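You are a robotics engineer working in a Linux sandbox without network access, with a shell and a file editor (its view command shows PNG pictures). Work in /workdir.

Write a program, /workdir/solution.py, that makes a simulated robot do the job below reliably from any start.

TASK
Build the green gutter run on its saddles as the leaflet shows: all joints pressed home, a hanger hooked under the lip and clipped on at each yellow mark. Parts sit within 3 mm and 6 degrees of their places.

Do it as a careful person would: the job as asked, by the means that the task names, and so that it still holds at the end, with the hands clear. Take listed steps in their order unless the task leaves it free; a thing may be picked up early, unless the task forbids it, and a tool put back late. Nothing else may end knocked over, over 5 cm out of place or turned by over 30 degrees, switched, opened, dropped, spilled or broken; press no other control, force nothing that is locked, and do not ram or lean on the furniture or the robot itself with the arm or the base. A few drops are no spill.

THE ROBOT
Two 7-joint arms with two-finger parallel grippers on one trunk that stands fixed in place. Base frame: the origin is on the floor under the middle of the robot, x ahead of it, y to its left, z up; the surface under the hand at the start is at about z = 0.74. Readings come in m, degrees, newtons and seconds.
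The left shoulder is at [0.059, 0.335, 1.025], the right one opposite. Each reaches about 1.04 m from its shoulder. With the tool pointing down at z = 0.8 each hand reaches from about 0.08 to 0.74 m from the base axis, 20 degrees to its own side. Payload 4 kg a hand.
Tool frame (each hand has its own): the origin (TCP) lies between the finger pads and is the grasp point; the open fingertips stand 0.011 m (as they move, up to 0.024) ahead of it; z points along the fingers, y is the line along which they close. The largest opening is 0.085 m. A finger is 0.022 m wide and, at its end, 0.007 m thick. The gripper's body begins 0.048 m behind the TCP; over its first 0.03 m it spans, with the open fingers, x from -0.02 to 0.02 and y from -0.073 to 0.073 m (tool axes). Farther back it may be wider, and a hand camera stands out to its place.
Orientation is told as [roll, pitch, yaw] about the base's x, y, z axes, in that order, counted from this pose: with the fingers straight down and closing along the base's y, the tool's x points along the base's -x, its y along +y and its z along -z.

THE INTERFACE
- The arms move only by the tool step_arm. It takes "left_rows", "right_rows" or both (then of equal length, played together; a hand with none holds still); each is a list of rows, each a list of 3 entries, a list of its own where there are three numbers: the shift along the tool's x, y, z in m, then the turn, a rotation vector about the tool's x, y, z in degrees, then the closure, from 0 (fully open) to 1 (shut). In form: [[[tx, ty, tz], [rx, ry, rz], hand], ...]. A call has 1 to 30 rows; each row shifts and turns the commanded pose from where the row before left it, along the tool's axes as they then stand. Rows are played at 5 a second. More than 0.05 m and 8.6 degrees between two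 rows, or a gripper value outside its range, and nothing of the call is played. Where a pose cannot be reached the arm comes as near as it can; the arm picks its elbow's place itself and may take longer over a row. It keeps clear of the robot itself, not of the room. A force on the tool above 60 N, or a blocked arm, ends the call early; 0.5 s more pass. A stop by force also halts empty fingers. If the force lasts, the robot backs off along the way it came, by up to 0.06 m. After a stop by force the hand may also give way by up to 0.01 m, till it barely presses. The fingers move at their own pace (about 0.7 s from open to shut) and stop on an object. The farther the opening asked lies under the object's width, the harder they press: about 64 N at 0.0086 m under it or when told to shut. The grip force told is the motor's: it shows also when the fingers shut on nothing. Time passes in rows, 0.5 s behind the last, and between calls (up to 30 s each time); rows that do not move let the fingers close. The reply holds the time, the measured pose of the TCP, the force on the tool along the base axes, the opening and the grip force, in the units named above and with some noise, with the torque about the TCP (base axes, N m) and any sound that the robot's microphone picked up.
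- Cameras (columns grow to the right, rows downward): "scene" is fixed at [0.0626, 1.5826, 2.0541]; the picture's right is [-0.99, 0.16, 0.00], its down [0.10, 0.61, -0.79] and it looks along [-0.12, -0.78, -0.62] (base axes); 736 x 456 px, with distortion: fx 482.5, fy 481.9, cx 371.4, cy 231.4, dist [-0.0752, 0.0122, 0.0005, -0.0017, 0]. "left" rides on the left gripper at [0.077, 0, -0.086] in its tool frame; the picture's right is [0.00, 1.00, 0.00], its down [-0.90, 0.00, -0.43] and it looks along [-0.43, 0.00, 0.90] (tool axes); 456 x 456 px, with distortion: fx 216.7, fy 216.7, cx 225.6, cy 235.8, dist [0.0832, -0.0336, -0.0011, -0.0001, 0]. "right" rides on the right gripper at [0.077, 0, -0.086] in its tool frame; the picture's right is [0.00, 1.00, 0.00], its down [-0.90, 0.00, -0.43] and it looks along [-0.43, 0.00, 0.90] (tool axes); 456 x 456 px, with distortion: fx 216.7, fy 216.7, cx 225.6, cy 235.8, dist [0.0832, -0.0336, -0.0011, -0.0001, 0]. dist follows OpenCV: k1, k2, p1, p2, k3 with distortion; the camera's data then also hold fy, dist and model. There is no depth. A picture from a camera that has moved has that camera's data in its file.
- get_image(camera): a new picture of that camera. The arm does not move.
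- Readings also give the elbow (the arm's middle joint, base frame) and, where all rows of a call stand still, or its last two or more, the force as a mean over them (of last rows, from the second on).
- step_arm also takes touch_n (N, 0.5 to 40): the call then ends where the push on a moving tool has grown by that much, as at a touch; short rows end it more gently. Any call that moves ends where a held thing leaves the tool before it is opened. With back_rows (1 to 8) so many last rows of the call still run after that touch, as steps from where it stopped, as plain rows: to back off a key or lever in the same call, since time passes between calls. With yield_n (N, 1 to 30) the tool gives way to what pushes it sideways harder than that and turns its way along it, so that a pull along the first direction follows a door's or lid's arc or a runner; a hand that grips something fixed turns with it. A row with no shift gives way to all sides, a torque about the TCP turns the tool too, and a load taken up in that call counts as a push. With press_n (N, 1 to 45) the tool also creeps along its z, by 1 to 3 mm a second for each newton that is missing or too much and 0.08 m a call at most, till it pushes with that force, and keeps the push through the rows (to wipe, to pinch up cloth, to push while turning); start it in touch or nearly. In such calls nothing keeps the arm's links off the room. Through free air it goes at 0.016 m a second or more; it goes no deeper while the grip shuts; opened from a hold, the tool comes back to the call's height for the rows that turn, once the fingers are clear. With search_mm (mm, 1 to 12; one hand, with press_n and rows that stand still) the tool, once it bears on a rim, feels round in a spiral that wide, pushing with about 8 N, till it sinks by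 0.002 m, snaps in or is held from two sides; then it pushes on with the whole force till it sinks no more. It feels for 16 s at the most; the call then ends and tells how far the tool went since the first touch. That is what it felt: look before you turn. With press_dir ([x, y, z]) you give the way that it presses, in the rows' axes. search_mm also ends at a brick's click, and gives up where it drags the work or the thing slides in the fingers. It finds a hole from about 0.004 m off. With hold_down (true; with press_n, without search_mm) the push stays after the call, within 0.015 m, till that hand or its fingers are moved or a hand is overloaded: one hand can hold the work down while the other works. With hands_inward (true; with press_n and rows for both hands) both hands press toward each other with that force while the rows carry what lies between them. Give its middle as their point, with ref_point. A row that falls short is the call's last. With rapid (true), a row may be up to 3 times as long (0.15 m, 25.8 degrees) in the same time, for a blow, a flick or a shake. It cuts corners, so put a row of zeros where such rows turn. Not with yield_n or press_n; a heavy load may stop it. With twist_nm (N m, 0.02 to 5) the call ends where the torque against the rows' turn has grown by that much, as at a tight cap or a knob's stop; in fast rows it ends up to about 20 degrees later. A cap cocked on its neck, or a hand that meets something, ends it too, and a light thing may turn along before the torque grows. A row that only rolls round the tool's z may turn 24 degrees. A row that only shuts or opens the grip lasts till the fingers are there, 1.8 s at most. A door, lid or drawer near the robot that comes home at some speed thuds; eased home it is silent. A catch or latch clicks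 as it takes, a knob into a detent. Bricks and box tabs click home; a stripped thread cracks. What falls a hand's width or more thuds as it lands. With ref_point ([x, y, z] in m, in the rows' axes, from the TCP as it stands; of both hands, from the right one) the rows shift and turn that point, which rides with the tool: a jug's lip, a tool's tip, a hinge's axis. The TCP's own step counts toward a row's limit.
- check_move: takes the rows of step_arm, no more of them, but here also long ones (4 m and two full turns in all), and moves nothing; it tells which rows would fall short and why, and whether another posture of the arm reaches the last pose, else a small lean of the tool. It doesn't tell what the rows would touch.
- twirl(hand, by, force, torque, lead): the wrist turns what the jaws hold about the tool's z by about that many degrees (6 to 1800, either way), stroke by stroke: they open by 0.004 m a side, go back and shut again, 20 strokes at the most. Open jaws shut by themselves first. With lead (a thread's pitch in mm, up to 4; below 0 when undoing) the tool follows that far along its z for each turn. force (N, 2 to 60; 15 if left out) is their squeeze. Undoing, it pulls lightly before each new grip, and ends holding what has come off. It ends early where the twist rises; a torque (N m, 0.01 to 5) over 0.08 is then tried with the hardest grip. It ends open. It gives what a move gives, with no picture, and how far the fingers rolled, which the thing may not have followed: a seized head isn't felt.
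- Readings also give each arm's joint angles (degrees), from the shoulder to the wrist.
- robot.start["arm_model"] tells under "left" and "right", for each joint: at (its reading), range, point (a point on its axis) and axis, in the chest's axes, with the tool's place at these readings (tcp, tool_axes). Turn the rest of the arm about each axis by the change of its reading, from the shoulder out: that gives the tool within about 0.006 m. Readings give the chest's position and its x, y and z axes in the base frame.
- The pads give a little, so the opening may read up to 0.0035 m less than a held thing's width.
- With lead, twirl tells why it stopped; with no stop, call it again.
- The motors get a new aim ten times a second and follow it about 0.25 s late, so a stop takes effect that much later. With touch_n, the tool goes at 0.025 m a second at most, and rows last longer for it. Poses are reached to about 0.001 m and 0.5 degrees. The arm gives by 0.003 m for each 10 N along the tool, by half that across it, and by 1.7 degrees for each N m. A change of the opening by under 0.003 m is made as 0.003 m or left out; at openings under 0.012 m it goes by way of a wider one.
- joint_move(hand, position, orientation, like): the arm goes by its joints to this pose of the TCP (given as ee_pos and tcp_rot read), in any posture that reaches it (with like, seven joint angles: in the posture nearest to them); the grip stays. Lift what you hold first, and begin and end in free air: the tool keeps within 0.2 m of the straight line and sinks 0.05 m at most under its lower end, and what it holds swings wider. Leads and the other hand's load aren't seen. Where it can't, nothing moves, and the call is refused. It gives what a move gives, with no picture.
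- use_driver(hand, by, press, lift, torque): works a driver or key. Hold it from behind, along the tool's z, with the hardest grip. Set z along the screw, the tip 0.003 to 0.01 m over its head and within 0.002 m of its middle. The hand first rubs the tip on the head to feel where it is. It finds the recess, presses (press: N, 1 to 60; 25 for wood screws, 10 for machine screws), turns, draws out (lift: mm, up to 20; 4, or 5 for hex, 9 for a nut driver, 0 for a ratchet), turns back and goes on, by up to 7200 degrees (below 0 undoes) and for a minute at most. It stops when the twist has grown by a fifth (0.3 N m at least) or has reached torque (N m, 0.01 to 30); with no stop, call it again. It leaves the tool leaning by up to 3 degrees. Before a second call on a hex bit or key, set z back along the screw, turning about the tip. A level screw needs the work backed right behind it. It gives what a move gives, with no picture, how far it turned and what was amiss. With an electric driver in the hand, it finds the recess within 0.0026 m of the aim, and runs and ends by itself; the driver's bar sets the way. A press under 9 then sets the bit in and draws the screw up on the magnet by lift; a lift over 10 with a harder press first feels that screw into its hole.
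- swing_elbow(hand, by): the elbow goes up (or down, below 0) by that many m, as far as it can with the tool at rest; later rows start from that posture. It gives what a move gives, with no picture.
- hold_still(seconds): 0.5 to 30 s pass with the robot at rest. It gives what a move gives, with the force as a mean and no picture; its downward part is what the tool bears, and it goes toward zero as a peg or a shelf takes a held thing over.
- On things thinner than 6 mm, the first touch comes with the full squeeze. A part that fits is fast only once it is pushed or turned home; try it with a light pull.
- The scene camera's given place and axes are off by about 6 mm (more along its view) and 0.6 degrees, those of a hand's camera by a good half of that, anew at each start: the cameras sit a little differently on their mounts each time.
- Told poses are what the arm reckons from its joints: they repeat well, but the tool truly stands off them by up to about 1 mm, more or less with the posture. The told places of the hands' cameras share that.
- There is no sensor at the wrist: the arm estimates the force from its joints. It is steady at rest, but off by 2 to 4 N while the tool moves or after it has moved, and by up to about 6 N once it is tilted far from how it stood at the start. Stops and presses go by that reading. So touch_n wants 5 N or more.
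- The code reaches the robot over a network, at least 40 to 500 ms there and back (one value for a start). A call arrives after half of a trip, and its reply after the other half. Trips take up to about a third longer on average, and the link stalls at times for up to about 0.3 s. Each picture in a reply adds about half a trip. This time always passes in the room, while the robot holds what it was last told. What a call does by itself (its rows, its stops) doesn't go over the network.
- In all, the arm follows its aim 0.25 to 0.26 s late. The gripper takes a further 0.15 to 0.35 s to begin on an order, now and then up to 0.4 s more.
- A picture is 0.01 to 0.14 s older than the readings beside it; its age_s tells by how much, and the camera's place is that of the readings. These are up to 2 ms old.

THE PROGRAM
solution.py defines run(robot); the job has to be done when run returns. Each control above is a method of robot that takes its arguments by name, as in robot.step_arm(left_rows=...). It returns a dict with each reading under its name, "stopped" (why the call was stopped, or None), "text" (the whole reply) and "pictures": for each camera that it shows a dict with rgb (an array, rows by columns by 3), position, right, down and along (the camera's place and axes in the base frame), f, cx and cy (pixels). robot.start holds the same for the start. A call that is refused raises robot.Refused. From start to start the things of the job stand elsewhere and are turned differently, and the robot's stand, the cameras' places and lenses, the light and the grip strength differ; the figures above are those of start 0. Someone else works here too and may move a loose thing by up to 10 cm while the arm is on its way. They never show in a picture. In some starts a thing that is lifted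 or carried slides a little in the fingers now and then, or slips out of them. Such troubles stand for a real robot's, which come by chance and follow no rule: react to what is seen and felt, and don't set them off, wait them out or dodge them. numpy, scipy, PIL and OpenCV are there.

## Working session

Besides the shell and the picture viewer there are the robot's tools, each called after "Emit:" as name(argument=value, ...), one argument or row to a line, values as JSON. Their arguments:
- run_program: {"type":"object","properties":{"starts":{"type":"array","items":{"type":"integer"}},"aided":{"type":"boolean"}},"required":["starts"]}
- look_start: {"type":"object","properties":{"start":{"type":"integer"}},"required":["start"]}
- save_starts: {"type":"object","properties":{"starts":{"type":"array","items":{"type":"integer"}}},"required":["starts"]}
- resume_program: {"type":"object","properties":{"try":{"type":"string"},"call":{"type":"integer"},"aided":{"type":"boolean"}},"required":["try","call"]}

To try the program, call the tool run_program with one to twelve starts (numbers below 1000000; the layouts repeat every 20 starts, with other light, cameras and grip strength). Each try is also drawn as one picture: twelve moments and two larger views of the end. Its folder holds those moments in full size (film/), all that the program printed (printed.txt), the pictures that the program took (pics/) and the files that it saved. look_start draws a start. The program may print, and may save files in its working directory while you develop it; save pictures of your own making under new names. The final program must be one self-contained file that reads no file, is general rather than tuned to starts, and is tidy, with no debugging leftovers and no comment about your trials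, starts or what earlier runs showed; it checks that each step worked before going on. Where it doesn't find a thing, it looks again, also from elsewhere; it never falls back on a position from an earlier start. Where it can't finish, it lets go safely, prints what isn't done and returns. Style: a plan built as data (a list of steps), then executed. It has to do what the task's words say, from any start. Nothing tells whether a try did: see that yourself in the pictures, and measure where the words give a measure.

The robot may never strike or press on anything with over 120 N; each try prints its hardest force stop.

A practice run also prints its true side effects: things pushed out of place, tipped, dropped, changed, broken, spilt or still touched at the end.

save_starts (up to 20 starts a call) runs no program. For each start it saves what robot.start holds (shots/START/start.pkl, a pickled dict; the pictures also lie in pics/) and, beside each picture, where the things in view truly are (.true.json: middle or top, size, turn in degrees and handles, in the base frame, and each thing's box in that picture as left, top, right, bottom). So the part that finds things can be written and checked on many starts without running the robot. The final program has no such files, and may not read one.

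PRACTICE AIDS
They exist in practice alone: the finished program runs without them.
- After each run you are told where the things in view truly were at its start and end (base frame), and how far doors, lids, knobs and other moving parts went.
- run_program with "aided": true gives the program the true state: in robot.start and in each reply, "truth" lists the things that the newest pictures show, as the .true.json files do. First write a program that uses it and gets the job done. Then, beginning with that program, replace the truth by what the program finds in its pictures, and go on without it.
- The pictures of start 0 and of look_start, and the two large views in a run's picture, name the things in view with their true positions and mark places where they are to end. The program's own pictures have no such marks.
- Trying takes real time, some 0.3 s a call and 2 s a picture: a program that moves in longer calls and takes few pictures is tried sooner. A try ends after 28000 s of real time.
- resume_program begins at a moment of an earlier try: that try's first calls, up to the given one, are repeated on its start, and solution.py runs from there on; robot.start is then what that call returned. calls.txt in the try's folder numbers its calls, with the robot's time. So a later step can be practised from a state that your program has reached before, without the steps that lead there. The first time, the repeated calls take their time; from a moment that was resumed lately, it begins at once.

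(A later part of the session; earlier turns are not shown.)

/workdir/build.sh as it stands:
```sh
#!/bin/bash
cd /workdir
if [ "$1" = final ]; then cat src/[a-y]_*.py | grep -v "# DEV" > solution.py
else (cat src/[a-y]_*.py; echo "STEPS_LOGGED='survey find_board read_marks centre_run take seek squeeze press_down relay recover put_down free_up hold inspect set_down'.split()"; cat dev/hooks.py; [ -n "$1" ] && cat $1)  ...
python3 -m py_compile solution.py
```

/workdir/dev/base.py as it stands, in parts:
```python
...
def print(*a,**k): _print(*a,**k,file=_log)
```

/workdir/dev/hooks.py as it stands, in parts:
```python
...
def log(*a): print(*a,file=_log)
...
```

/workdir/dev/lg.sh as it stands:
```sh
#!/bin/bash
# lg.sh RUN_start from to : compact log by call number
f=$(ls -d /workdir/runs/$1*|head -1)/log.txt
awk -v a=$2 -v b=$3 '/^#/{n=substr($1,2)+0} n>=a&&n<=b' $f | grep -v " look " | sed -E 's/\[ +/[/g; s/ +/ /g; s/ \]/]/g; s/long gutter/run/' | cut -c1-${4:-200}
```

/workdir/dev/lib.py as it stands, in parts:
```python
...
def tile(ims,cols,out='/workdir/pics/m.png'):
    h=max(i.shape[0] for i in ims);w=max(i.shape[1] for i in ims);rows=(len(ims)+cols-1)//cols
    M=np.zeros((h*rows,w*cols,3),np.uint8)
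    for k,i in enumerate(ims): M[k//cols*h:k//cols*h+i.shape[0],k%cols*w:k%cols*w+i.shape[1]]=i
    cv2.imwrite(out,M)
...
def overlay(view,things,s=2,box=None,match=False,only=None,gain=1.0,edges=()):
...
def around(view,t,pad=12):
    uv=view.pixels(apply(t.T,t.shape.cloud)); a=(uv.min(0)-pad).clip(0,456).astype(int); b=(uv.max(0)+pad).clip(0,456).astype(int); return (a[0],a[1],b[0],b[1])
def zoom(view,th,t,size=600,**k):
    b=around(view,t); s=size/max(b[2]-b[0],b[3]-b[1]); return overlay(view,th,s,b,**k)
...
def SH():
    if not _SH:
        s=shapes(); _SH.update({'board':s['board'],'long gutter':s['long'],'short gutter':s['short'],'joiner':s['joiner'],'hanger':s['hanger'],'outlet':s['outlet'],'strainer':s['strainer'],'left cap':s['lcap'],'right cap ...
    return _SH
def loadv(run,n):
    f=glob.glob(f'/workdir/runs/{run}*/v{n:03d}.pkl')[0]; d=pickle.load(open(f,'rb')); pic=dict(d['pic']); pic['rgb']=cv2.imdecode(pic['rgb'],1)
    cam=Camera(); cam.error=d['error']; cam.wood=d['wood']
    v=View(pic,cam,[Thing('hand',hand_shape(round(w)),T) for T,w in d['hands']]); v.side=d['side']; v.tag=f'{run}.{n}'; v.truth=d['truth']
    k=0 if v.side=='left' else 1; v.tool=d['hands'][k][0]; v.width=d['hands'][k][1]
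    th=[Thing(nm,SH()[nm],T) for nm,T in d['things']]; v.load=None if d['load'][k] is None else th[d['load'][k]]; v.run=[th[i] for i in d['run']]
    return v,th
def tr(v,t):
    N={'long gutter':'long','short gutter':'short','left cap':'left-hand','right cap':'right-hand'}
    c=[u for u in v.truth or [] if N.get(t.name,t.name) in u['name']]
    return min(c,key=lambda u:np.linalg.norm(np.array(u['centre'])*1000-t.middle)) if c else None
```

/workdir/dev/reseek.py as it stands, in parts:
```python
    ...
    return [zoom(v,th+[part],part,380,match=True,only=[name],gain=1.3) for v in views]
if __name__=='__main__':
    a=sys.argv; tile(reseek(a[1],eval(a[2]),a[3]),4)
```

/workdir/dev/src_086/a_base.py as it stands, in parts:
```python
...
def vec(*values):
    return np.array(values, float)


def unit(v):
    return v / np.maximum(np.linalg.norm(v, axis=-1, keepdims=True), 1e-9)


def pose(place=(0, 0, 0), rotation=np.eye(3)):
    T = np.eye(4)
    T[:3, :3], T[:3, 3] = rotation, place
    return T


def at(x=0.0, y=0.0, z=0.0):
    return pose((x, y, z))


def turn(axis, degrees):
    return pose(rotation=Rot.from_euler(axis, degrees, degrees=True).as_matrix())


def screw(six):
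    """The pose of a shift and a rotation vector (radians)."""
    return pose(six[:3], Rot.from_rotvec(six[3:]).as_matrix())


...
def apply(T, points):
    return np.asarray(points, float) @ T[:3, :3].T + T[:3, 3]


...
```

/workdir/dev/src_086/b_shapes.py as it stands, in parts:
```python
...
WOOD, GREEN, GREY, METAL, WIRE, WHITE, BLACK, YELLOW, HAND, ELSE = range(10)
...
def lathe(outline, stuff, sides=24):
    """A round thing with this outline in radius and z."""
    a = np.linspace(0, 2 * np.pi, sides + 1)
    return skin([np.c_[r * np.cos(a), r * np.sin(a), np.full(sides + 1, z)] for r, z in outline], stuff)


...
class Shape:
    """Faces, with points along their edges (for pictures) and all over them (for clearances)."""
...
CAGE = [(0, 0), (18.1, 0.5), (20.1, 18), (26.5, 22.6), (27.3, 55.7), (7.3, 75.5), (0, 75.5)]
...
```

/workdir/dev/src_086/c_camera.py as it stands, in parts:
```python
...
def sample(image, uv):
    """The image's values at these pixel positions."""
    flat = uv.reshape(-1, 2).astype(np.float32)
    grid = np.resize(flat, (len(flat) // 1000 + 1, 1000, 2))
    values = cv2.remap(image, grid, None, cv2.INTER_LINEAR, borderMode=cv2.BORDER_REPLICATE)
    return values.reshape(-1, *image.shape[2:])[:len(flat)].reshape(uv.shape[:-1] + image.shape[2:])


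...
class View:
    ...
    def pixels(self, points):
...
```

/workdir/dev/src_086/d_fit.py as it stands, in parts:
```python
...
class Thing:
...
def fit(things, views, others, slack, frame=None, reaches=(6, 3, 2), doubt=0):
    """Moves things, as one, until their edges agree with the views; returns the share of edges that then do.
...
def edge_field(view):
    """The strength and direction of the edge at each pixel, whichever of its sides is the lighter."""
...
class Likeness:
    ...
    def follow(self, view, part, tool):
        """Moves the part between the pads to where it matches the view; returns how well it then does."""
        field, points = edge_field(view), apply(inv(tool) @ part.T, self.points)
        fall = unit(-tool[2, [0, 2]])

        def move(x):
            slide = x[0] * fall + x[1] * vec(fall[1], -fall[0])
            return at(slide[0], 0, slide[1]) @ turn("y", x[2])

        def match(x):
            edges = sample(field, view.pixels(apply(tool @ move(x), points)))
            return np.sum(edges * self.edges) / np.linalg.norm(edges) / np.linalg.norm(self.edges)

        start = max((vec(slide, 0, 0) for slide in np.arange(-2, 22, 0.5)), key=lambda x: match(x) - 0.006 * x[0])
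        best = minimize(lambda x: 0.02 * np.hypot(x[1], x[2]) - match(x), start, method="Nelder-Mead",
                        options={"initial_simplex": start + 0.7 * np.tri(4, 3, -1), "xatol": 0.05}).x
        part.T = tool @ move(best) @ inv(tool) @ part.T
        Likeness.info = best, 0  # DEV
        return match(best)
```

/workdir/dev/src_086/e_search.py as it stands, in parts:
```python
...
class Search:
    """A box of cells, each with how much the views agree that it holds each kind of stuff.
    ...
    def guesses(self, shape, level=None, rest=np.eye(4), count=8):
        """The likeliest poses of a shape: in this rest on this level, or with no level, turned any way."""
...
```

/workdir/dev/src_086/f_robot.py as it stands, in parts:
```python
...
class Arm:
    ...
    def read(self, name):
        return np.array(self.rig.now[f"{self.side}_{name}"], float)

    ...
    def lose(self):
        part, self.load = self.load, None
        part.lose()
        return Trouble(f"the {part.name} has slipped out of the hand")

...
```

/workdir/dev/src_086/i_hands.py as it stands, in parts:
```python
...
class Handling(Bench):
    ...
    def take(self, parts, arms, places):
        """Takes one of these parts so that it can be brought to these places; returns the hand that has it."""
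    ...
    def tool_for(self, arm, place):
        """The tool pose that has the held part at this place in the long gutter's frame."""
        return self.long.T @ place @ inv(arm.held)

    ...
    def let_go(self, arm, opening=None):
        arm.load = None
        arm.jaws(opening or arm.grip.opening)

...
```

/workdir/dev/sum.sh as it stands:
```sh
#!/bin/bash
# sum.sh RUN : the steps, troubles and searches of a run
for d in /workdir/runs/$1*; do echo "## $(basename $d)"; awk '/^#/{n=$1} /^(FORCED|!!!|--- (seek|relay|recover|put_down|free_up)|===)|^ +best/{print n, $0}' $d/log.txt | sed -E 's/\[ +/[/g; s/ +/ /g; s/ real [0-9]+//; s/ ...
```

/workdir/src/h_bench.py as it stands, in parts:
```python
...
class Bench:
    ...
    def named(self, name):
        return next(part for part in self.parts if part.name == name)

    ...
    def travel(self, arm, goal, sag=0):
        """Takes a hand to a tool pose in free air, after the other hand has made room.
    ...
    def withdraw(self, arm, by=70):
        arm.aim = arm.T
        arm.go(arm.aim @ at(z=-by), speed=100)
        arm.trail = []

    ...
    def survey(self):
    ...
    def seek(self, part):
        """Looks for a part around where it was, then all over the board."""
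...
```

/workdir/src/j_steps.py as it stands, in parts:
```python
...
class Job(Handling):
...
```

```bash
cd /workdir; dev/lg.sh 088_start324 383 495 150 | grep -v "^ fit.* run" | head -150
```

```text
#383 [641] R[21.9 -473.7 92.2][0.8 -0.4 181.9] F[1 3 8] w2.7 d5.3 
#384 [642] R[21.5 -474.2 92.5][0.7 -0.3 182.] F[-2 3 10] w2.7 d0.7 
#385 [644] R[21.6 -474.2 92.][0.9 -0.3 182.] F[1 2 3] w20.0 d0.6 
#386 [646] R[20.5 -475.8 177.2][0.1 -0.1 181.6] F[1 1 0] w20.0 d4.8 
#387 [647] R[20.5 -475.8 177.][0.1 0. 181.6] F[1 1 0] w85.3 d5.0 
--- centre_run [6] real 1115
--- inspect [] real 1115
#388 [650] L[-114.6 152.5 167.5][0.1 -25.2 179.9] F[0 -1 1] w85.3 d0.6 R[-114. -196.8 159.9][-0.8 -24.6 180.] F[0 2 4] w85.3 d8.1 
#391 [653] L[-32.8 62.1 200.7][0. 0. 180.] F[-1 -1 0] w85.3 d0.7 R[-33.4 -337.5 194.3][-0.5 0.3 179.6] F[1 1 0] w85.3 d6.7 
 fit 0.88 n932 board [-69.3 -97.8 -19.6] [0. 0. 0.1] moved[0.6 -0.2 -0.] 
--- hold ['left'] real 1122
#394 [657] L[-33. 62.5 200.8][-0.1 -0.1 180.] F[-1 -1 0] w18.4 d0.2 
#395 [661] L[65.7 78.4 114.6][-0. -0. 270.1] F[1 -2 1] w18.4 d1.1 
#396 [662] L[65. 76.8 118.6][-0. -0.1 270.] F[-1 -1 1] w18.4 d1.0 
#397 [663] L[65.4 77.9 117.5][0. -0.1 270.5] F[0 -2 1] w18.4 d0.6 
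#398 [665] L[64.6 77.7 69.][0. -0.1 270.5] F[0 -1 0] w18.4 d1.0 
#399 [667] L[64.8 77.8 69.2][0. -0.1 270.4] F[0 -1 0] w2.4 d0.8 
--- hold ['right'] real 1132
#400 [668] R[-33.2 -337.3 194.5][-0.6 0.2 179.6] F[0 3 1] w17.5 d6.5 
#401 [672] R[66.2 -304.3 107.5][-0.9 0.5 269.7] F[-1 4 0] w17.5 d7.6 
#402 [673] R[65.3 -302.4 118.1][0. -0.3 270.2] F[1 1 1] w17.5 d0.8 
#403 [674] R[66.4 -302.5 117.7][0.1 0.2 270.2] F[-1 1 1] w17.5 d0.4 
#404 [677] R[66.3 -302.2 69.3][0.1 0.2 270.2] F[0 2 2] w17.5 d0.7 
#405 [678] R[66.3 -302.2 69.4][0.1 0.1 270.2] F[0 3 2] w2.4 d0.6 
#406 [680] L[63.9 71.9 69.5][0. -0.2 270.4] F[4 3 0] w2.4 d1.4 R[64.9 -308.1 69.5][0.1 0.1 270.2] F[2 0 -2] w2.4 d0.2 
#407 [681] L[63.8 71.9 69.7][0. -0.3 270.4] F[6 3 0] w2.4 d1.4 R[64.8 -308.1 69.7][0.1 0. 270.2] F[1 0 -2] w2.4 d0.3 
#408 [682] L[63.6 71.9 69.8][0. -0.5 270.4] F[8 2 0] w2.4 d1.2 R[64.8 -308.1 69.8][0.1 0. 270.2] F[1 -1 -1] w2.4 d0.4 
#409 [683] L[63.7 71.9 69.8][0. -0.1 270.6] F[8 2 0] w2.4 d1.3 R[64.9 -308.1 69.8][0.1 0. 270.2] F[2 2 1] w2.4 d0.4 
#410 [684] L[63.7 71.8 69.8][0. -0.3 270.6] F[10 2 0] w2.4 d1.3 R[65. -308.2 69.8][0.1 0.1 270.5] F[1 2 0] w2.4 d0.4 
#411 [686] L[63.8 71. 69.5][0. -0.2 270.3] F[1 2 0] w18.1 d1.5 
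#412 [688] R[65.1 -308.8 68.2][0.1 0.2 270.4] F[2 0 1] w18.1 d1.3 
#413 [689] L[58.6 70.9 137.1][0.3 0.8 270.8] F[0 0 1] w18.1 d5.6 
#414 [691] L[58.7 71.3 137.5][-0.1 0.9 270.8] F[1 0 0] w85.3 d5.4 
#415 [692] R[65.6 -309. 138.5][0.1 0.2 270.4] F[2 0 -2] w18.1 d0.3 
#416 [694] R[65.6 -309.1 138.3][0.1 0.2 270.4] F[1 0 -2] w85.3 d0.2 
--- inspect [] real 1190
#417 [698] L[-119.4 151.5 169.2][0.4 -24.1 180.3] F[2 0 0] w85.3 d5.2 R[-114.2 -198.5 168.5][0.1 -24.8 180.4] F[-1 -1 -1] w85.3 d1.1 
#420 [701] L[-36.2 62. 200.7][-0. 1. 180.2] F[-1 -1 1] w85.3 d3.8 R[-31.6 -338.8 201.1][0.2 0.1 180.3] F[0 -1 -2] w85.3 d1.4 
 fit 0.86 n940 board [-69.2 -98. -19.6] [0. 0. 0.] moved[0.2 -0.2 -0.] 
=== press on the right cap (state 422)
--- put_cap ['right cap'] real 1198
--- take [] real 1198
--- seek ['right cap'] real 1198
#423 [707] R[7.2 -463.9 177.6][-10.1 0.1 270.4] F[0 -1 -1] w85.3 d1.5 
#425 [711] R[-113.4 -468.1 141.1][0.2 -25.1 180.] F[0 -2 -1] w85.3 d1.3 
#427 [714] R[11.4 -468.4 176.7][0.1 10. 179.7] F[1 -2 -1] w85.3 d0.6 
#429 [718] R[5.6 -473.6 177.4][9.9 0. 90.2] F[0 -1 -1] w85.3 d0.3 
 best 0.09 n463 [0.08, 0.04, 0.05, 0.02, 0.07, 0.06, 0.09, 0.02] right cap [-42.3 -545.2 11.] [0. 0. 58.] err[-46.3 -14.2 27.] y2.0 t168
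 best 0.79 n479 [0.11, 0.79] right cap [4.3 -530.8 -17.4] [86.3 -11.7 1.7] moved[46.6 14.4 -28.4] err[0.3 0.2 -1.4] y2.0 t168
--- free_up ['right cap'] real 1221
--- relay ['right cap'] real 1221
#431 can_pass right True [64.7 -549.5 18.7 41.9 -8.4 96.1] [24.6 -442. 32.9 -45. -0. 90.]
#432 [733] R[58.7 -579.7 52.1][41.8 -8.2 96.1] F[1 -1 -1] w85.3 d0.5 
 fit 0.44 n113 right cap [4.9 -529. -17.4] [86.4 -11.6 1.8] moved[0.6 1.8 0.] err[0.9 2. -1.4] y2.0 t168
#434 [735] R[58.7 -579.8 52.1][41.7 -8.2 96.1] F[1 0 -1] w17.3 d0.1 
#435 [736] R[60.2 -575.8 49.4][41.7 -8.3 96.] F[-1 -1 -1] w17.3 d0.4 
#436 [738] R[64.6 -547.4 18.4][42.3 -8.4 96.1] F[1 -2 -1] w17.3 d0.8 
#437 [740] R[64.3 -547.3 19.][42.2 -8.2 95.9] F[0 -2 1] w3.5 d1.2 
--- set_down ['right'] real 1235
#438 [744] R[23.2 -441.2 87.2][-44.3 -0.4 90.] F[-1 -2 -2] w2.7 d1.4 
 best 0.25 n74 [0.19, 0.25, 0.18] right cap [-40.6 -471.4 63.8] [0.4 -0.8 8.6] moved[1.9 -7.7 -1.2] err[0.4 0.6 -3.2] y9.0 t91
#440 [746] R[27.3 -443.4 63.6][-44.7 7. 81.7] F[2 -1 -3] w2.7 d0.8 
#441 [747] R[26.4 -443. 63.6][-44.2 6.7 81.7] F[0 -2 -3] w2.7 d0.5 
#442 [749] R[26.6 -443.3 52.8][-44.2 6.8 81.7] F[1 -1 -1] w2.7 d21.5 stopped in row 1 (right hand): the force on the tool changed by as much as was as
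#443 [754] R[24.3 -444.6 31.1][-44.9 7.1 81.6] F[0 -1 -1] w2.7 d21.9 stopped in row 25 (right hand): it sank and bears again, or is held from two side
#444 [755] R[24.4 -444.7 31.1][-44.8 7. 81.6] F[0 -1 -2] w2.7 d0.1 
#445 [756] R[24.4 -444.7 31.2][-44.8 7. 81.6] F[0 -1 -2] w16.7 d0.2 
#446 [758] R[34.4 -381.5 94.2][-44.8 7. 81.6] F[1 -1 -2] w16.7 d0.3 
--- inspect [] real 1263
#447 [764] L[-119.2 150.6 169.][-0.1 -23.9 180.3] F[2 0 -1] w85.3 d5.4 R[-114.4 -196.9 167.7][0. -24.9 180.] F[1 0 -2] w16.7 d1.0 
#450 [766] L[-36.2 61.6 200.8][-0.1 1. 180.3] F[0 0 -1] w85.3 d4.0 R[-32.2 -338.1 200.5][0.1 -0.1 180.3] F[1 0 -1] w16.7 d0.6 
 fit 0.98 n912 board [-69.4 -97.8 -19.6] [0. 0. 0.] moved[-0.2 0.3 -0.] 
--- seek ['right cap'] real 1271
#453 [770] R[-32.5 -337.6 200.7][0. -0.2 180.3] F[1 0 -1] w85.3 d0.6 
#454 [774] R[-44.3 -459.5 177.][-10.2 -0. 270.] F[1 -1 -2] w85.3 d1.0 
#456 [778] R[-161.4 -465.3 141.][0.2 -25. 179.9] F[2 0 1] w85.3 d0.7 
#458 [780] R[-38.5 -465.5 177.5][0. 10. 180.] F[0 -1 -1] w85.3 d0.4 
#460 [784] R[-43.9 -470. 177.5][9.9 -0.1 90.] F[1 -1 -2] w85.3 d0.5 
 best 0.51 n451 [0.51, 0.1, 0.5, 0.03, 0.12, 0.51, 0.04, 0.5] right cap [-46.7 -468.5 11.] [0.3 -0.2 -0.5] err[-0.7 -0.5 -0.] y0.0 t94
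#462 [794] R[-95.7 -519.1 98.6][30. 0. 180.] F[2 0 -1] w85.3 d0.7 
 fit 0.51 n104 right cap [-46.9 -468.8 11.] [0.3 -0.2 1.] moved[-0.2 -0.3 -0.] err[-0.9 -0.8 -0.] y0.0 t94
#464 [797] R[-30.1 -475.6 81.9][0.4 -0.3 180.8] F[1 -2 -1] w85.3 d1.1 
#465 [799] R[-30.1 -475.6 82.1][0.4 -0.3 180.8] F[2 -2 -1] w20.0 d0.2 
#466 [800] R[-30.3 -474. 77.9][0.4 -0.2 181.3] F[1 -2 -1] w20.0 d0.9 
#467 [801] R[-29.7 -475.5 78.2][0.4 -0.2 180.8] F[-1 -2 0] w20.0 d0.7 
#468 [803] R[-30.6 -475.4 35.6][0.4 -0.2 180.8] F[1 -1 0] w20.0 d1.1 
#469 [804] R[-29.7 -473.4 36.9][0.7 -0.2 180.9] F[1 1 1] w2.4 d1.5 
#470 [810] R[20.9 -398.6 66.3][-0.1 -0.1 180.2] F[1 -2 0] w2.4 d1.1 
#471 [813] L[-31.9 -269.7 199.2][-38.1 0.8 180.4] F[-1 -1 1] w85.3 d2.3 
 best 0.64 n95 [0.64] right cap [4.7 -392.4 37.7] [0.4 -1.2 0.2] moved[1. 0. -3.1] err[-0.3 -0.4 -4.3] y0.0 t90
--- hold ['left'] real 1316
#473 [816] L[-31.9 -269.6 199.1][-38. 0.8 180.4] F[-1 -1 1] w20.5 d0.1 
#474 [819] L[12.9 163.3 122.1][0.1 0. 180.4] F[0 1 1] w20.5 d1.7 
#475 [820] L[14.9 162.4 126.9][0. -0.1 180.4] F[0 0 -1] w20.5 d1.2 
#476 [821] L[13.5 162.8 125.9][-0. 0. 180.5] F[0 0 -1] w20.5 d0.8 
#477 [824] L[13.4 162.7 77.3][-0. 0. 180.4] F[0 -1 1] w20.5 d1.1 
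#478 [825] L[13.5 162.7 77.5][-0. 0. 180.4] F[0 -1 1] w2.4 d0.9 
#479 [827] R[19.7 -374.2 69.8][-0.2 1.2 180.2] F[2 -1 0] w2.4 d1.0 
#480 [828] R[18.8 -374.1 69.4][-0.2 1.2 180.2] F[2 -1 0] w2.4 d0.6 
#481 [830] R[19. -354.2 68.9][-0. 1.1 180.2] F[-1 -2 -3] w2.4 d1.3 
#482 [831] R[19.2 -354.2 72.7][-0.1 1.2 180.2] F[0 -3 -4] w2.4 d1.7 
--- squeeze ['right cap'] real 1346
#483 [832] L[14.1 163. 77.][-0.1 -0. 180.4] F[0 4 1] w2.4 d2.0 R[19. -354.1 72.9][-0.3 1.1 180.1] F[-1 -4 -5] w2.4 d2.7 
#484 [834] L[14.1 162.8 77.][0. -0.1 180.5] F[0 7 1] w2.4 d5.1 R[19.2 -354.1 72.9][-0.4 1.1 180.3] F[-1 -7 -6] w2.4 d6.0 
#485 [835] L[14.1 162.6 77.1][0.2 0. 180.6] F[0 11 1] w2.7 d8.8 R[19. -354.3 72.][-0.4 1. 180.1] F[0 -11 -3] w2.4 d10.3 
#486 [837] L[14.6 162.6 77.1][0.3 0. 180.7] F[-1 17 1] w2.7 d12.8 R[20. -354.1 72.1][-0.3 1.1 180.2] F[0 -16 -4] w2.4 d14.1 
#487 [838] L[15.2 162.6 77.4][0.4 0. 180.7] F[-1 20 1] w2.7 d16.1 R[19.8 -354.1 72.2][-0.5 1.1 180.] F[0 -19 -3] w2.4 d17.3 
#488 [839] L[15.3 162.1 77.3][0.5 0. 180.8] F[-2 24 1] w2.7 d19.5 R[20.2 -353.4 72.1][-0.3 1.1 180.2] F[0 -22 -5] w2.4 d20.5 heard: snap
#489 [841] L[14.3 162.2 77.2][0.1 -0.1 180.5] F[0 0 -1] w2.4 d1.0 R[19.9 -353.9 71.2][-0.4 1. 180.2] F[-1 -1 -4] w2.4 d1.1 
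#490 [842] R[19.8 -353.7 72.1][-0.5 1.1 180.2] F[-1 0 -5] w2.4 d0.9 
#491 [843] R[20.1 -353.6 73.][-0.5 1. 180.2] F[-1 0 -1] w14.9 d0.3 
#492 [844] L[14.3 163.1 76.3][0.3 0. 181.] F[1 0 -2] w14.9 d1.7 
#493 [846] L[14.4 162.3 139.3][0.2 -0.1 181.] F[0 1 -4] w14.9 d1.1 R[19.6 -353.9 139.2][-0.5 1. 180.2] F[-1 0 -1] w14.9 d0.8 
=== set the run in its place on the saddles (state 493)
--- centre_run [] real 1379
--- inspect [] real 1379
#494 [848] L[-114.2 153.3 168.6][0.1 -24.9 179.8] F[1 1 -1] w14.9 d1.1 R[-114.1 -197.3 168.2][0.3 -25. 179.8] F[-1 -1 -2] w14.9 d0.3 
```

```bash
cd /workdir; for d in 053_start3 053_start6 055_start8 078_start302 087_start333 088_start323; do echo "## $d"; grep -B7 "^!!! put_.*slipped out" runs/$d/log.txt | grep -E "^#[0-9]+ \[|^!!! put" | sed -E 's/\[ +/[/g; s/ +/ /g' | cut -c1-150; done; dev/sum.sh 078_start302 | sed -n '/strainer into/,/left cap/p'; dev/lg.sh 088_start323 268 300 150 | grep -v "^ fit.* run"
```

```text
## 053_start3
#99 [240] L[11.2 187.7 118.3][0.1 0.1 90.1] F[2 0 0] w85.3 d1.1 
#101 [242] L[10.4 188.7 24.3][0.1 0.1 89.6] F[2 1 1] w85.3 d0.6 
#102 [245] L[10.3 188.3 -5.6][0. 0.1 89.6] F[1 1 0] w85.3 d0.8 
#103 [246] R[-228.9 -268.7 148. ][0.6 -0.2 270. ] F[0 0 1] w0.0 d183.8 stopped in row 4 (right hand): the held thing left the tool; the commanded pose
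!!! put_joiner Trouble the joiner has slipped out of the hand
## 053_start6
#66 [152] L[7.9 189.3 118.5][-0.1 -0.1 90.2] F[-1 1 -1] w85.2 d0.7 
#68 [154] L[10.5 191.2 23.6][0. 0.4 89.6] F[1 1 0] w85.2 d0.9 
#69 [156] L[10.7 191.8 -6.8][0.1 0.4 89.6] F[0 2 1] w85.2 d0.9 
#70 [158] R[-98.9 -430. 154.9][-0.2 0.6 270.4] F[1 -1 0] w0.0 d230.0 stopped in row 5 (right hand): the held thing left the tool; the commanded pose i
!!! put_short Trouble the short gutter has slipped out of the hand
#196 [358] L[-144.8 -10.5 35.7][-3.2 -4.1 138.5] F[1 0 -1] w40.4 d0.4 
#197 [359] L[-145.4 -9.1 33.7][-3. -3.6 138.5] F[1 1 -2] w40.4 d0.4 
#198 [361] L[-143. -10.8 -8.2][-3. -3.6 138.5] F[0 1 0] w40.4 d0.6 
#199 [363] L[-143.1 -10.8 -8.1][-3. -3.6 139. ] F[1 1 0] w22.0 d0.7 
#201 [365] L[-142.6 -11. 91.8][-3.1 -3.7 139.1] F[0 1 -1] w0.0 d214.4 stopped in row 4 (left hand): the held thing left the tool; the commanded pose i
!!! put_hanger Trouble the hanger has slipped out of the hand
## 055_start8
#32 [90] L[7.7 190.3 120.3][0.3 -0.1 90.3] F[0 1 2] w85.3 d1.1 
#34 [92] L[7.9 189.4 24.9][-0.2 0. 89.8] F[0 0 2] w85.3 d0.5 
#35 [94] L[7.8 189.2 -5.6][-0.2 0. 89.8] F[0 -1 2] w85.3 d0.8 
#36 [96] R[-228.9 -270.4 193.3][0.3 -0.6 270.1] F[-1 -1 1] w0.0 d202.2 stopped in row 6 (right hand): the held thing left the tool; the commanded pose
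!!! put_joiner Trouble the joiner has slipped out of the hand
## 078_start302
#31 [101] L[7.2 189.3 119.3][0.1 -0. 90. ] F[-1 2 -1] w85.3 d1.3 
#33 [103] L[8.1 189.2 24.8][0.1 0.1 90.1] F[-1 2 -2] w85.3 d0.2 
#34 [105] L[7.4 188.8 -5.9][0.1 0.1 90.1] F[0 3 0] w85.3 d0.9 
#35 [107] R[-228.1 -270.2 174.5][0.1 -0.1 270.1] F[-1 2 -3] w0.0 d191.1 stopped in row 5 (right hand): the held thing left the tool; the commanded pos
!!! put_joiner Trouble the joiner has slipped out of the hand
#269 [457] L[-196.9 289. 64.6][-1. -10.3 174.1] F[-3 0 -2] w72.0 d0.1 
#270 [458] L[-195.5 289.3 62.5][-1. -10.3 174.1] F[-3 0 -1] w72.0 d0.9 
#271 [459] L[-195. 288.4 63.3][-1.1 -9.5 173.6] F[-3 -1 -1] w72.0 d0.5 
#272 [461] L[-188.7 288.1 21.4][-1.2 -9.5 173.6] F[-3 0 -1] w72.0 d0.6 
#273 [462] L[-188.7 288.3 21.7][-1.1 -9.5 173.6] F[-3 -1 -1] w55.6 d0.6 
#275 [465] L[-187.6 287.8 134.7][-0.9 -9.9 173.5] F[-2 0 -1] w50.4 d340.5 stopped in row 5 (left hand): the held thing left the tool; the commanded po
!!! put_strainer Trouble the strainer has slipped out of the hand
## 087_start333
#65 [166] L[8.9 143.6 119.4][0. -0. 89.6] F[-1 0 1] w85.3 d0.7 
#67 [169] L[9.9 143.4 25.3][0. 0. 90.1] F[-1 1 0] w85.3 d0.5 
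#68 [171] L[10.1 143.2 -4.4][0. 0. 90.1] F[-1 0 0] w85.3 d0.9 
#69 [172] R[-100.1 -429.4 139. ][-0.1 0.4 270. ] F[0 0 -1] w0.0 d193.9 stopped in row 5 (right hand): the held thing left the tool; the commanded pose
!!! put_short Trouble the short gutter has slipped out of the hand
## 088_start323
#71 [170] L[7.7 144.5 119.1][0.2 0.3 90.2] F[0 1 0] w85.3 d0.5 
#73 [172] L[11.8 145.4 23.4][0.1 -0.2 89.7] F[0 0 0] w85.3 d1.2 
#74 [174] L[11.4 145.6 -6.2][0.1 -0.1 89.7] F[-2 0 1] w85.3 d0.7 
#75 [176] R[-98. -429.2 132.7][-0. 0.7 270.2] F[0 -1 -1] w0.0 d191.3 stopped in row 5 (right hand): the held thing left the tool; the commanded pose i
!!! put_short Trouble the short gutter has slipped out of the hand
#125 [277] L[11.3 185.4 118.6][-0.1 -0.1 89.3] F[0 -2 -1] w85.3 d0.8 
#127 [280] L[10.5 187. 24. ][-0.1 0. 89.5] F[2 0 1] w85.3 d1.4 
#128 [282] L[11.1 187.5 -6.3][-0.1 0. 89.5] F[0 0 1] w85.3 d0.6 
#129 [284] R[-12.6 -363.8 163.8][-0.2 0.1 269.9] F[0 0 0] w0.0 d129.0 stopped in row 10 (right hand): the held thing left the tool; the commanded pose
!!! put_short Trouble the short gutter has slipped out of the hand
#265 === set the strainer into the outlet (state 265)
#275 !!! put_strainer Trouble the strainer has slipped out of the hand
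#275 --- recover []
#284 === set the strainer into the outlet (state 284)
#284 --- seek ['strainer']
#292 best 0.67  strainer [-187. 287.1 1.5] [0. 0. -62.9] err[0. 0.1 0.5] y-88.0 t0
#317 === press on the left cap (state 317)
#268 [526] L[-158.5 -9.6 -7.][-0.1 -15.1 179.8] F[0 -1 -1] w39.5 d0.9 
#269 [528] L[-158.5 -9.6 -6.7][-0.1 -15.1 179.8] F[0 -1 0] w22.0 d1.1 
#271 [533] L[8.7 117.8 161.4][-0.1 -44.8 179.9] F[0 0 -2] w22.0 d1.3 
 follow 0.47 [-5.6 0.1 0.] hanger [10.7 117.8 156.3] [-0. -29.8 -0.1] err[-7.3 -0.2 16.3] y-90.0 t16
#273 [535] L[13.6 116.6 155.6][-0.1 -45.3 180.] F[-1 0 -1] w22.0 d1.1 
#274 [536] L[12.3 116.1 155.6][-0.1 -45.3 180.] F[-1 0 -2] w22.0 d0.6 
 follow 0.47 [-0.4 0. -0.] hanger [14.4 116.1 150.9] [-0.2 -30.3 0.] err[-7.6 0.1 16.9] y-90.0 t16
#276 [537] L[13.3 115.3 154.7][-0.1 -44.8 179.9] F[-2 -1 -1] w22.0 d0.6 
#277 [538] L[13.3 115.5 154.6][-0.1 -44.8 179.9] F[-1 0 -1] w22.0 d0.5 
#278 [540] L[8.1 115.8 110.][0.1 -45.3 179.8] F[3 1 4] w22.0 d1.4 
 follow 0.46 [6.7 0.3 0.2] hanger [10.5 115.9 98.6] [0.3 -30.5 -0.3] err[-8.5 0.9 11.6] y-90.0 t23
#280 [542] L[6.4 116.9 114.1][-0.1 -44.6 179.9] F[2 -1 0] w22.0 d2.0 
#281 [543] L[7.2 115.6 115.4][-0.1 -44.6 179.9] F[1 0 1] w22.0 d0.5 
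 follow 0.46 [0.3 0.2 0.] hanger [9.7 115.6 103.7] [-0. -29.8 -0.1] err[-8.3 0.6 10.7] y-90.0 t23
#283 [544] L[7.2 115.4 116.2][-0.1 -44.6 179.9] F[1 0 1] w22.0 d0.5 
#284 [546] L[-9.1 116.3 117.1][0.2 -45.2 180.4] F[1 0 0] w22.0 d0.6 
 follow 0.44 [0.2 0.4 0.2] hanger [-6. 116.3 105.2] [-0.1 -30.6 0.4] err[-9. 0.3 10.2] y-89.0 t23
!!! put_hanger Trouble the hanger is not seen in the hand
--- recover [] real 815
#286 [550] L[8.7 117.9 162.2][0.1 -45.1 180.3] F[0 0 -2] w22.0 d0.8 
#287 [552] L[8.7 118. 161.8][0.2 -45.1 180.4] F[0 0 -2] w22.0 d0.4 R[-187.8 -549.5 248.][-0.2 0.4 180.2] F[0 0 -2] w0.0 d0.4 
--- put_down ['left'] real 824
--- set_down ['left'] real 824
#288 [557] L[-160.4 196.9 49.4][0. -14.7 179.8] F[0 0 0] w22.0 d1.1 
#289 [560] L[-160.8 195.2 11.5][0.2 -14.9 180.2] F[0 0 1] w22.0 d19.0 stopped in row 2 (left hand): the force on the tool changed by as much as was as
#290 [561] L[-160.4 195.2 11.5][0.2 -14.9 180.3] F[0 0 1] w22.0 d0.4 
#291 [562] L[-160.2 195.5 11.4][0.2 -14.9 180.3] F[1 0 0] w40.0 d0.7 
#292 [564] L[-183.9 195.3 98.6][0.2 -14.9 180.3] F[0 0 -1] w40.0 d0.6 
#293 [566] L[-183.7 195.3 98.7][0.2 -14.9 180.3] F[0 1 -1] w85.3 d0.5 
#294 [568] R[-187.8 -549.5 248.][-0.2 0.4 180.2] F[0 0 -3] w85.3 d0.0 
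--- centre_run [6] real 843
--- inspect [] real 843
#295 [571] L[-114.4 151.6 166.6][-0.3 -24.9 180.] F[-1 1 -2] w85.3 d0.6 R[-113.4 -198.6 166.9][0.1 -25. 180.1] F[-1 0 0] w85.3 d0.2 
#298 [574] L[-32.5 62. 199.9][-0.2 -0.1 179.9] F[-2 1 0] w85.3 d0.9 R[-31.5 -339. 199.4][0.1 0.1 180.] F[1 -1 -3] w85.3 d0.7 
 fit 0.87 n960 board [-68.6 -99.1 -20.6] [0. 0. 0.2] moved[0.1 0.1 0.] 
=== hook and clip on hanger 3 (state 300)
--- put_hanger [2] real 851
--- take [] real 851
--- seek ['hanger'] real 851
```

```bash
cd /workdir; cat > /tmp/t.py <<'E'
exec(open('/workdir/dev/lib.py').read())
ims=[]
vs=[loadv('088_start333',n) for n in (271,273,275,277)]
S=SH()['strainer']
T=at(525,159.5,817)@turn('x',-94)@at(0,0,-37.7)
t=Thing('strainer',S,T)
for v,th in vs:
    b=around(v,t,10); s=420/max(b[2]-b[0],b[3]-b[1]); im=overlay(v,[],s,b)
    a=np.linspace(0,2*np.pi,40)
    for r,z in [(18,0.5),(20,19.5),(26.8,39),(26.3,56)]:
        for p in v.pixels(apply(T,np.c_[r*np.cos(a),r*np.sin(a),0*a+z])): cv2.circle(im,tuple(np.round(((p-b[:2]+0.5)*s-0.5)).astype(int)),1,(0,0,255),-1)
    ims.append(im)
for v,th in vs:
    b=around(v,t,10); s=420/max(b[2]-b[0],b[3]-b[1]); m=(v.mesh[b[1]:b[3],b[0]:b[2]]/0.15*255).clip(0,255).astype(np.uint8)
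    ims.append(cv2.cvtColor(cv2.resize(m,None,fx=s,fy=s),cv2.COLOR_GRAY2BGR))
v,th=loadv('088_start333',259); t=v.load; ims.append(zoom(v,[],t,420))
v,th=loadv('088_start333',254); t=[x for x in th if x.name=='strainer'][0]; ims.append(zoom(v,[],t,420))
tile(ims,4)
E
python3 /tmp/t.py; grep -h "follow" runs/08[378]_*/log.txt | awk '{n=$0; sub(/.*\] (hanger|joiner|short|outlet|strainer).*/,"",n); match($0,/(hanger|joiner|short|outlet|strainer)/); k=substr($0,RSTART,RLENGTH); h[k" "int($2*10)]++} END{for(k in h) print k,h[k]}' | sort | tr '\n' ';'
```

```text
hanger 4 6;hanger 5 3;hanger 6 2;hanger 7 33;hanger 8 191;hanger 9 2;joiner 9 23;outlet 6 1;outlet 7 4;outlet 8 60;outlet 9 12;short 9 22;strainer 5 5;strainer 6 28;strainer 7 34;strainer 8 1;
```

View /workdir/pics/m.png

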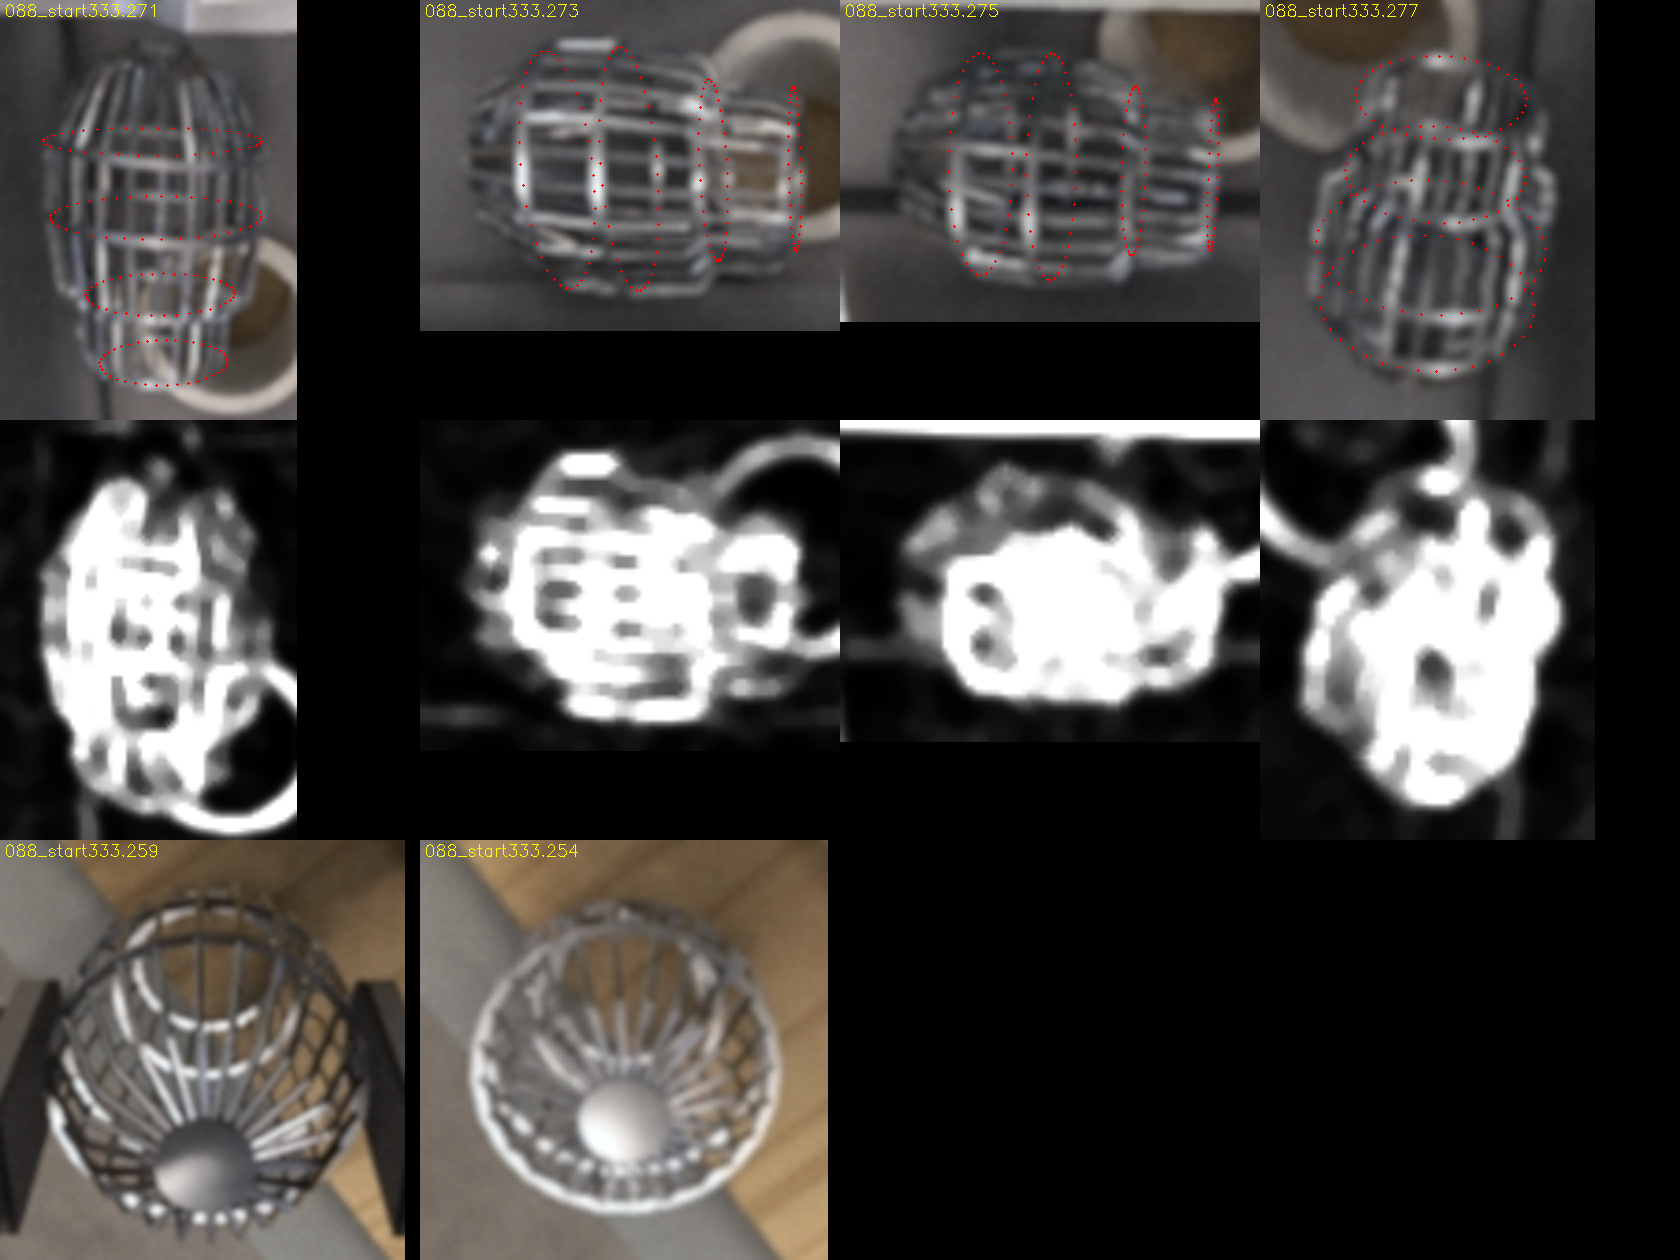

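```bash
cd /workdir; cat > /tmp/t.py <<'E'
exec(open('/workdir/dev/lib.py').read())
np.set_printoptions(precision=2)
vs=[loadv('088_start333',n) for n in (271,273,275,277)]
views=[v for v,_ in vs]; th=vs[-1][1]
c=vec(525,160,818)
s=Search(views,th,np.r_[c[:2]-190,752-15],np.r_[c[:2]+190,752+160])
for rings in ([(26.3, 56), (20, 19.5)],[(18,0.5),(20,19.5),(26.8,39),(26.3,56)]):
    S=Shape(lathe(CAGE, WIRE), is_round=True, rings=rings); t=Thing('strainer',S)
    gs=s.guesses(S)+[at(525,159.5,817)@turn('x',-94)@at(0,0,-37.7)]
    for g in gs:
        t.T=g; m0,a0=t.middle-c,g[:3,2]
        a=fit([t],views,th,vec(12,12,12,30,30,30),reaches=(15,12,9,5,3,2),doubt=6); m1,a1=t.middle-c,t.T[:3,2]
        t.T=g; b=fit([t],views,th,vec(5,5,5,10,10,10),reaches=(5,3,2),doubt=6)
        print(m0.round(),a0,'->',round(a,2),m1.round(),a1,'|',round(b,2),(t.middle-c).round(),t.T[:3,2])
    print()
E
python3 /tmp/t.py
```

```text
[-1.  1. -2.] [-0.25  0.19 -0.95] -> 0.55 [-1.  2.  3.] [ 0.12  0.13 -0.98] | 0.59 [-0.  3.  2.] [-0.14  0.13 -0.98]
[-1. -3.  2.] [ 0.12 -0.17  0.98] -> 0.47 [ -3.   1. -17.] [ 0.13 -0.09  0.99] | 0.49 [-0. -4.  2.] [ 0.13 -0.19  0.97]
[-0. -0.  0.] [ 0.    0.51 -0.86] -> 0.51 [-3. -2. -9.] [ 0.21  0.52 -0.83] | 0.51 [-1. -2. -4.] [ 0.06  0.5  -0.86]
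[-1. -2. -4.] [-0.12  0.73 -0.68] -> 0.51 [ -3.  -2. -10.] [ 0.22  0.52 -0.83] | 0.5 [ 1. -3.  0.] [-0.06  0.58 -0.81]
[-0. -4.  3.] [ 0.24 -0.6   0.76] -> 0.43 [-2. -6. -0.] [ 0.37 -0.54  0.76] | 0.4 [ 2. -6.  1.] [ 0.22 -0.64  0.74]
[-1. -5. -3.] [-0.28 -0.59 -0.76] -> 0.5 [-0. -4.  6.] [-0.14 -0.48 -0.87] | 0.4 [-3. -4. -3.] [-0.3  -0.57 -0.76]
[-1. -5. -0.] [0.26 0.59 0.76] -> 0.52 [-1. -6. -8.] [0.18 0.5  0.84] | 0.49 [-1. -6. -7.] [0.19 0.52 0.83]
[-2. -5. -6.] [-0.1  -0.26 -0.96] -> 0.54 [-4. -4. -9.] [-0.04 -0.3  -0.95] | 0.54 [-4. -4. -9.] [-0.05 -0.3  -0.95]
[ 0. -0. -1.] [ 0.    1.   -0.07] -> 0.58 [ 3. -1.  1.] [ 0.08  0.99 -0.07] | 0.5 [ 1. -1. -0.] [ 0.09  0.99 -0.06]

[-1.  1. -2.] [-0.25  0.19 -0.95] -> 0.46 [  0.   6. -20.] [ 0.11  0.49 -0.86] | 0.45 [-2.  3. -1.] [-0.22  0.17 -0.96]
[-1. -3.  2.] [ 0.12 -0.17  0.98] -> 0.49 [-2.  0. -5.] [ 0.21 -0.28  0.94] | 0.43 [-0. -4.  2.] [ 0.13 -0.22  0.97]
[-0. -0.  0.] [ 0.    0.51 -0.86] -> 0.5 [-0.  2. -2.] [ 0.1   0.69 -0.72] | 0.52 [-0.  0. -1.] [ 0.08  0.63 -0.77]
[-1. -2. -4.] [-0.12  0.73 -0.68] -> 0.53 [-0.  1. -1.] [ 0.09  0.66 -0.75] | 0.45 [ 1. -0.  1.] [-0.09  0.8  -0.6 ]
[-0. -4.  3.] [ 0.24 -0.6   0.76] -> 0.5 [ 2. -4. 10.] [ 0.24 -0.52  0.82] | 0.48 [ 2. -4.  8.] [ 0.26 -0.54  0.8 ]
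[-1. -5. -3.] [-0.28 -0.59 -0.76] -> 0.52 [ -4. -11. -22.] [-0.1  -0.25 -0.96] | 0.43 [-2. -4. -5.] [-0.26 -0.6  -0.76]
[-1. -5. -0.] [0.26 0.59 0.76] -> 0.47 [-3. -3. -8.] [0.44 0.26 0.86] | 0.42 [-2. -5. -3.] [0.24 0.55 0.8 ]
[-2. -5. -6.] [-0.1  -0.26 -0.96] -> 0.48 [-3. -6. -9.] [-0.12 -0.18 -0.98] | 0.51 [-2. -7. -8.] [-0.1  -0.21 -0.97]
[ 0. -0. -1.] [ 0.    1.   -0.07] -> 0.47 [ 0.  2. -0.] [0.09 1.   0.05] | 0.51 [ 2. -1. -0.] [ 0.1   0.99 -0.07]
```

```bash
cd /workdir; cat > /tmp/t.py <<'E'
exec(open('/workdir/dev/lib.py').read())
np.set_printoptions(precision=2)
def meridians():
    P,D=[],[]
    for (r0,z0),(r1,z1) in zip(CAGE[1:-2],CAGE[2:-1]):
        n=max(1,round(np.hypot(r1-r0,z1-z0)/3))
        for s in (np.arange(n)+0.5)/n:
            for a in np.arange(40)*np.pi/20:
                r,z=r0+s*(r1-r0),z0+s*(z1-z0); P.append((r*np.cos(a),r*np.sin(a),z-37.7)); D.append(unit(vec((r1-r0)*np.cos(a),(r1-r0)*np.sin(a),z1-z0)))
    return np.array(P),np.array(D)
P,Dn=meridians()
def wire_score(T,views,fields):
    p=apply(T,P); d=Dn@T[:3,:3].T; out=[]
    for v,f in zip(views,fields):
        uv=v.pixels(p); t=v.pixels(p+d)-uv; z=(t[:,0]+1j*t[:,1]); z=-z*z/(np.abs(z)**2+0.02)
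        e=sample(f,uv); out.append(np.mean(e[:,0]*z.real+e[:,1]*z.imag))
    return np.mean(out)
def test(run,ns,c):
    vs=[loadv(run,n) for n in ns]; views=[v for v,_ in vs]
    fields=[cv2.GaussianBlur(edge_field(v),(0,0),1.0) for v in views]
    rng=np.random.default_rng(0); Rs=Rot.random(200,random_state=0).as_matrix()
    Ts=[pose(c+(3,-4,3),R) for R in Rs]; sc=np.array([wire_score(T,views,fields) for T in Ts])
    seen=[]
    for k in np.argsort(-sc):
        if any(Ts[k][:3,2]@a>0.7 for a in seen): continue
        seen.append(Ts[k][:3,2])
        f=lambda x:Ts[k]@screw(np.r_[x[:3],x[3:]/30,0])
        r=minimize(lambda x:-wire_score(f(x),views,fields),np.zeros(5),method='Nelder-Mead',options=dict(initial_simplex=4*np.tri(6,5,-1),xatol=0.3,fatol=1e-3))
        T=f(r.x); print(round(sc[k],3),round(-r.fun,3),(T[:3,3]-c).round(1),T[:3,2])
        if len(seen)>5: break
    print()
if __name__=='__main__':
    test('088_start333',(271,273,275,277),vec(525,160,818))
    test('078_start302',(286,288,290,292),None or np.array(tr(loadv('078_start302',292)[0],Thing('strainer',SH()['strainer'],at(0,0,0)))['centre'])*1000)
E
time python3 /tmp/t.py
```

```text
0.05 0.059 [-2.3 -0.9 -0.6] [ 0.14  0.99 -0.05]
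0.039 0.05 [-2.5  2.1 -1.3] [-0.08 -0.99  0.09]
0.032 0.059 [-2.6 -2.  -0.5] [ 0.16  0.99 -0.06]
0.03 0.049 [ -9.2   1.4 -15.5] [-0.1  -0.99 -0.  ]
0.02 0.05 [-1.7  1.8 -1. ] [-0.08 -0.98  0.18]
0.02 0.054 [-3.6 -3.5 -5.7] [ 0.12  0.96 -0.27]

0.032 0.038 [ 2.1 -2.5 11.5] [-0.57  0.78 -0.27]
0.024 0.037 [-2.9 -3.  13.8] [ 0.43  0.84 -0.32]
0.022 0.036 [-3.  -2.6 13.3] [0.64 0.63 0.44]
0.018 0.034 [ 2.7  2.7 12.5] [-0.71 -0.64 -0.29]
0.017 0.037 [-1.9  2.8 11.6] [ 0.56 -0.79 -0.25]
0.017 0.035 [ 2.   3.7 11.8] [-0.59 -0.67  0.45]

real	0m6.095s
user	0m5.938s
sys	0m0.176s
```

```bash
cd /workdir; cat > /tmp/d.py <<'E'
def run(robot):
    job=Job(robot); job.survey()
    rng=np.random.default_rng(int(abs(robot.start['pictures']['scene']['position'][0])*1e6)%9973)
    s=job.named('strainer'); arm=job.take([s],job.rig.arms,[s.seat])
    for inside in (0,1):
        tilt=turn('z',rng.uniform(-50,50)+(0 if inside else 0))@turn('y',rng.choice([-1,1])*38) if not inside else turn('x',rng.choice([-1,1])*30)@turn('y',rng.uniform(-25,25))
        if inside: break
    inside=rng.random()<0.5
    if inside: place=at(20,rng.choice([-60,70]),25)@turn('x',rng.choice([-1,1])*rng.uniform(25,35))@turn('y',rng.uniform(-20,20))
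    else: place=at(-140,rng.uniform(220,250),-20)@turn('z',rng.uniform(-80,80))@turn('y',rng.choice([-40,45]))
    log('DROP',inside,place)
    job.travel(arm,job.tool_for(arm,place)); job.let_go(arm,80); job.withdraw(arm,90); s.lose()
    with suppress(Trouble): job.seek(s)
E
./build.sh /tmp/d.py
```

```text
(no output)
```

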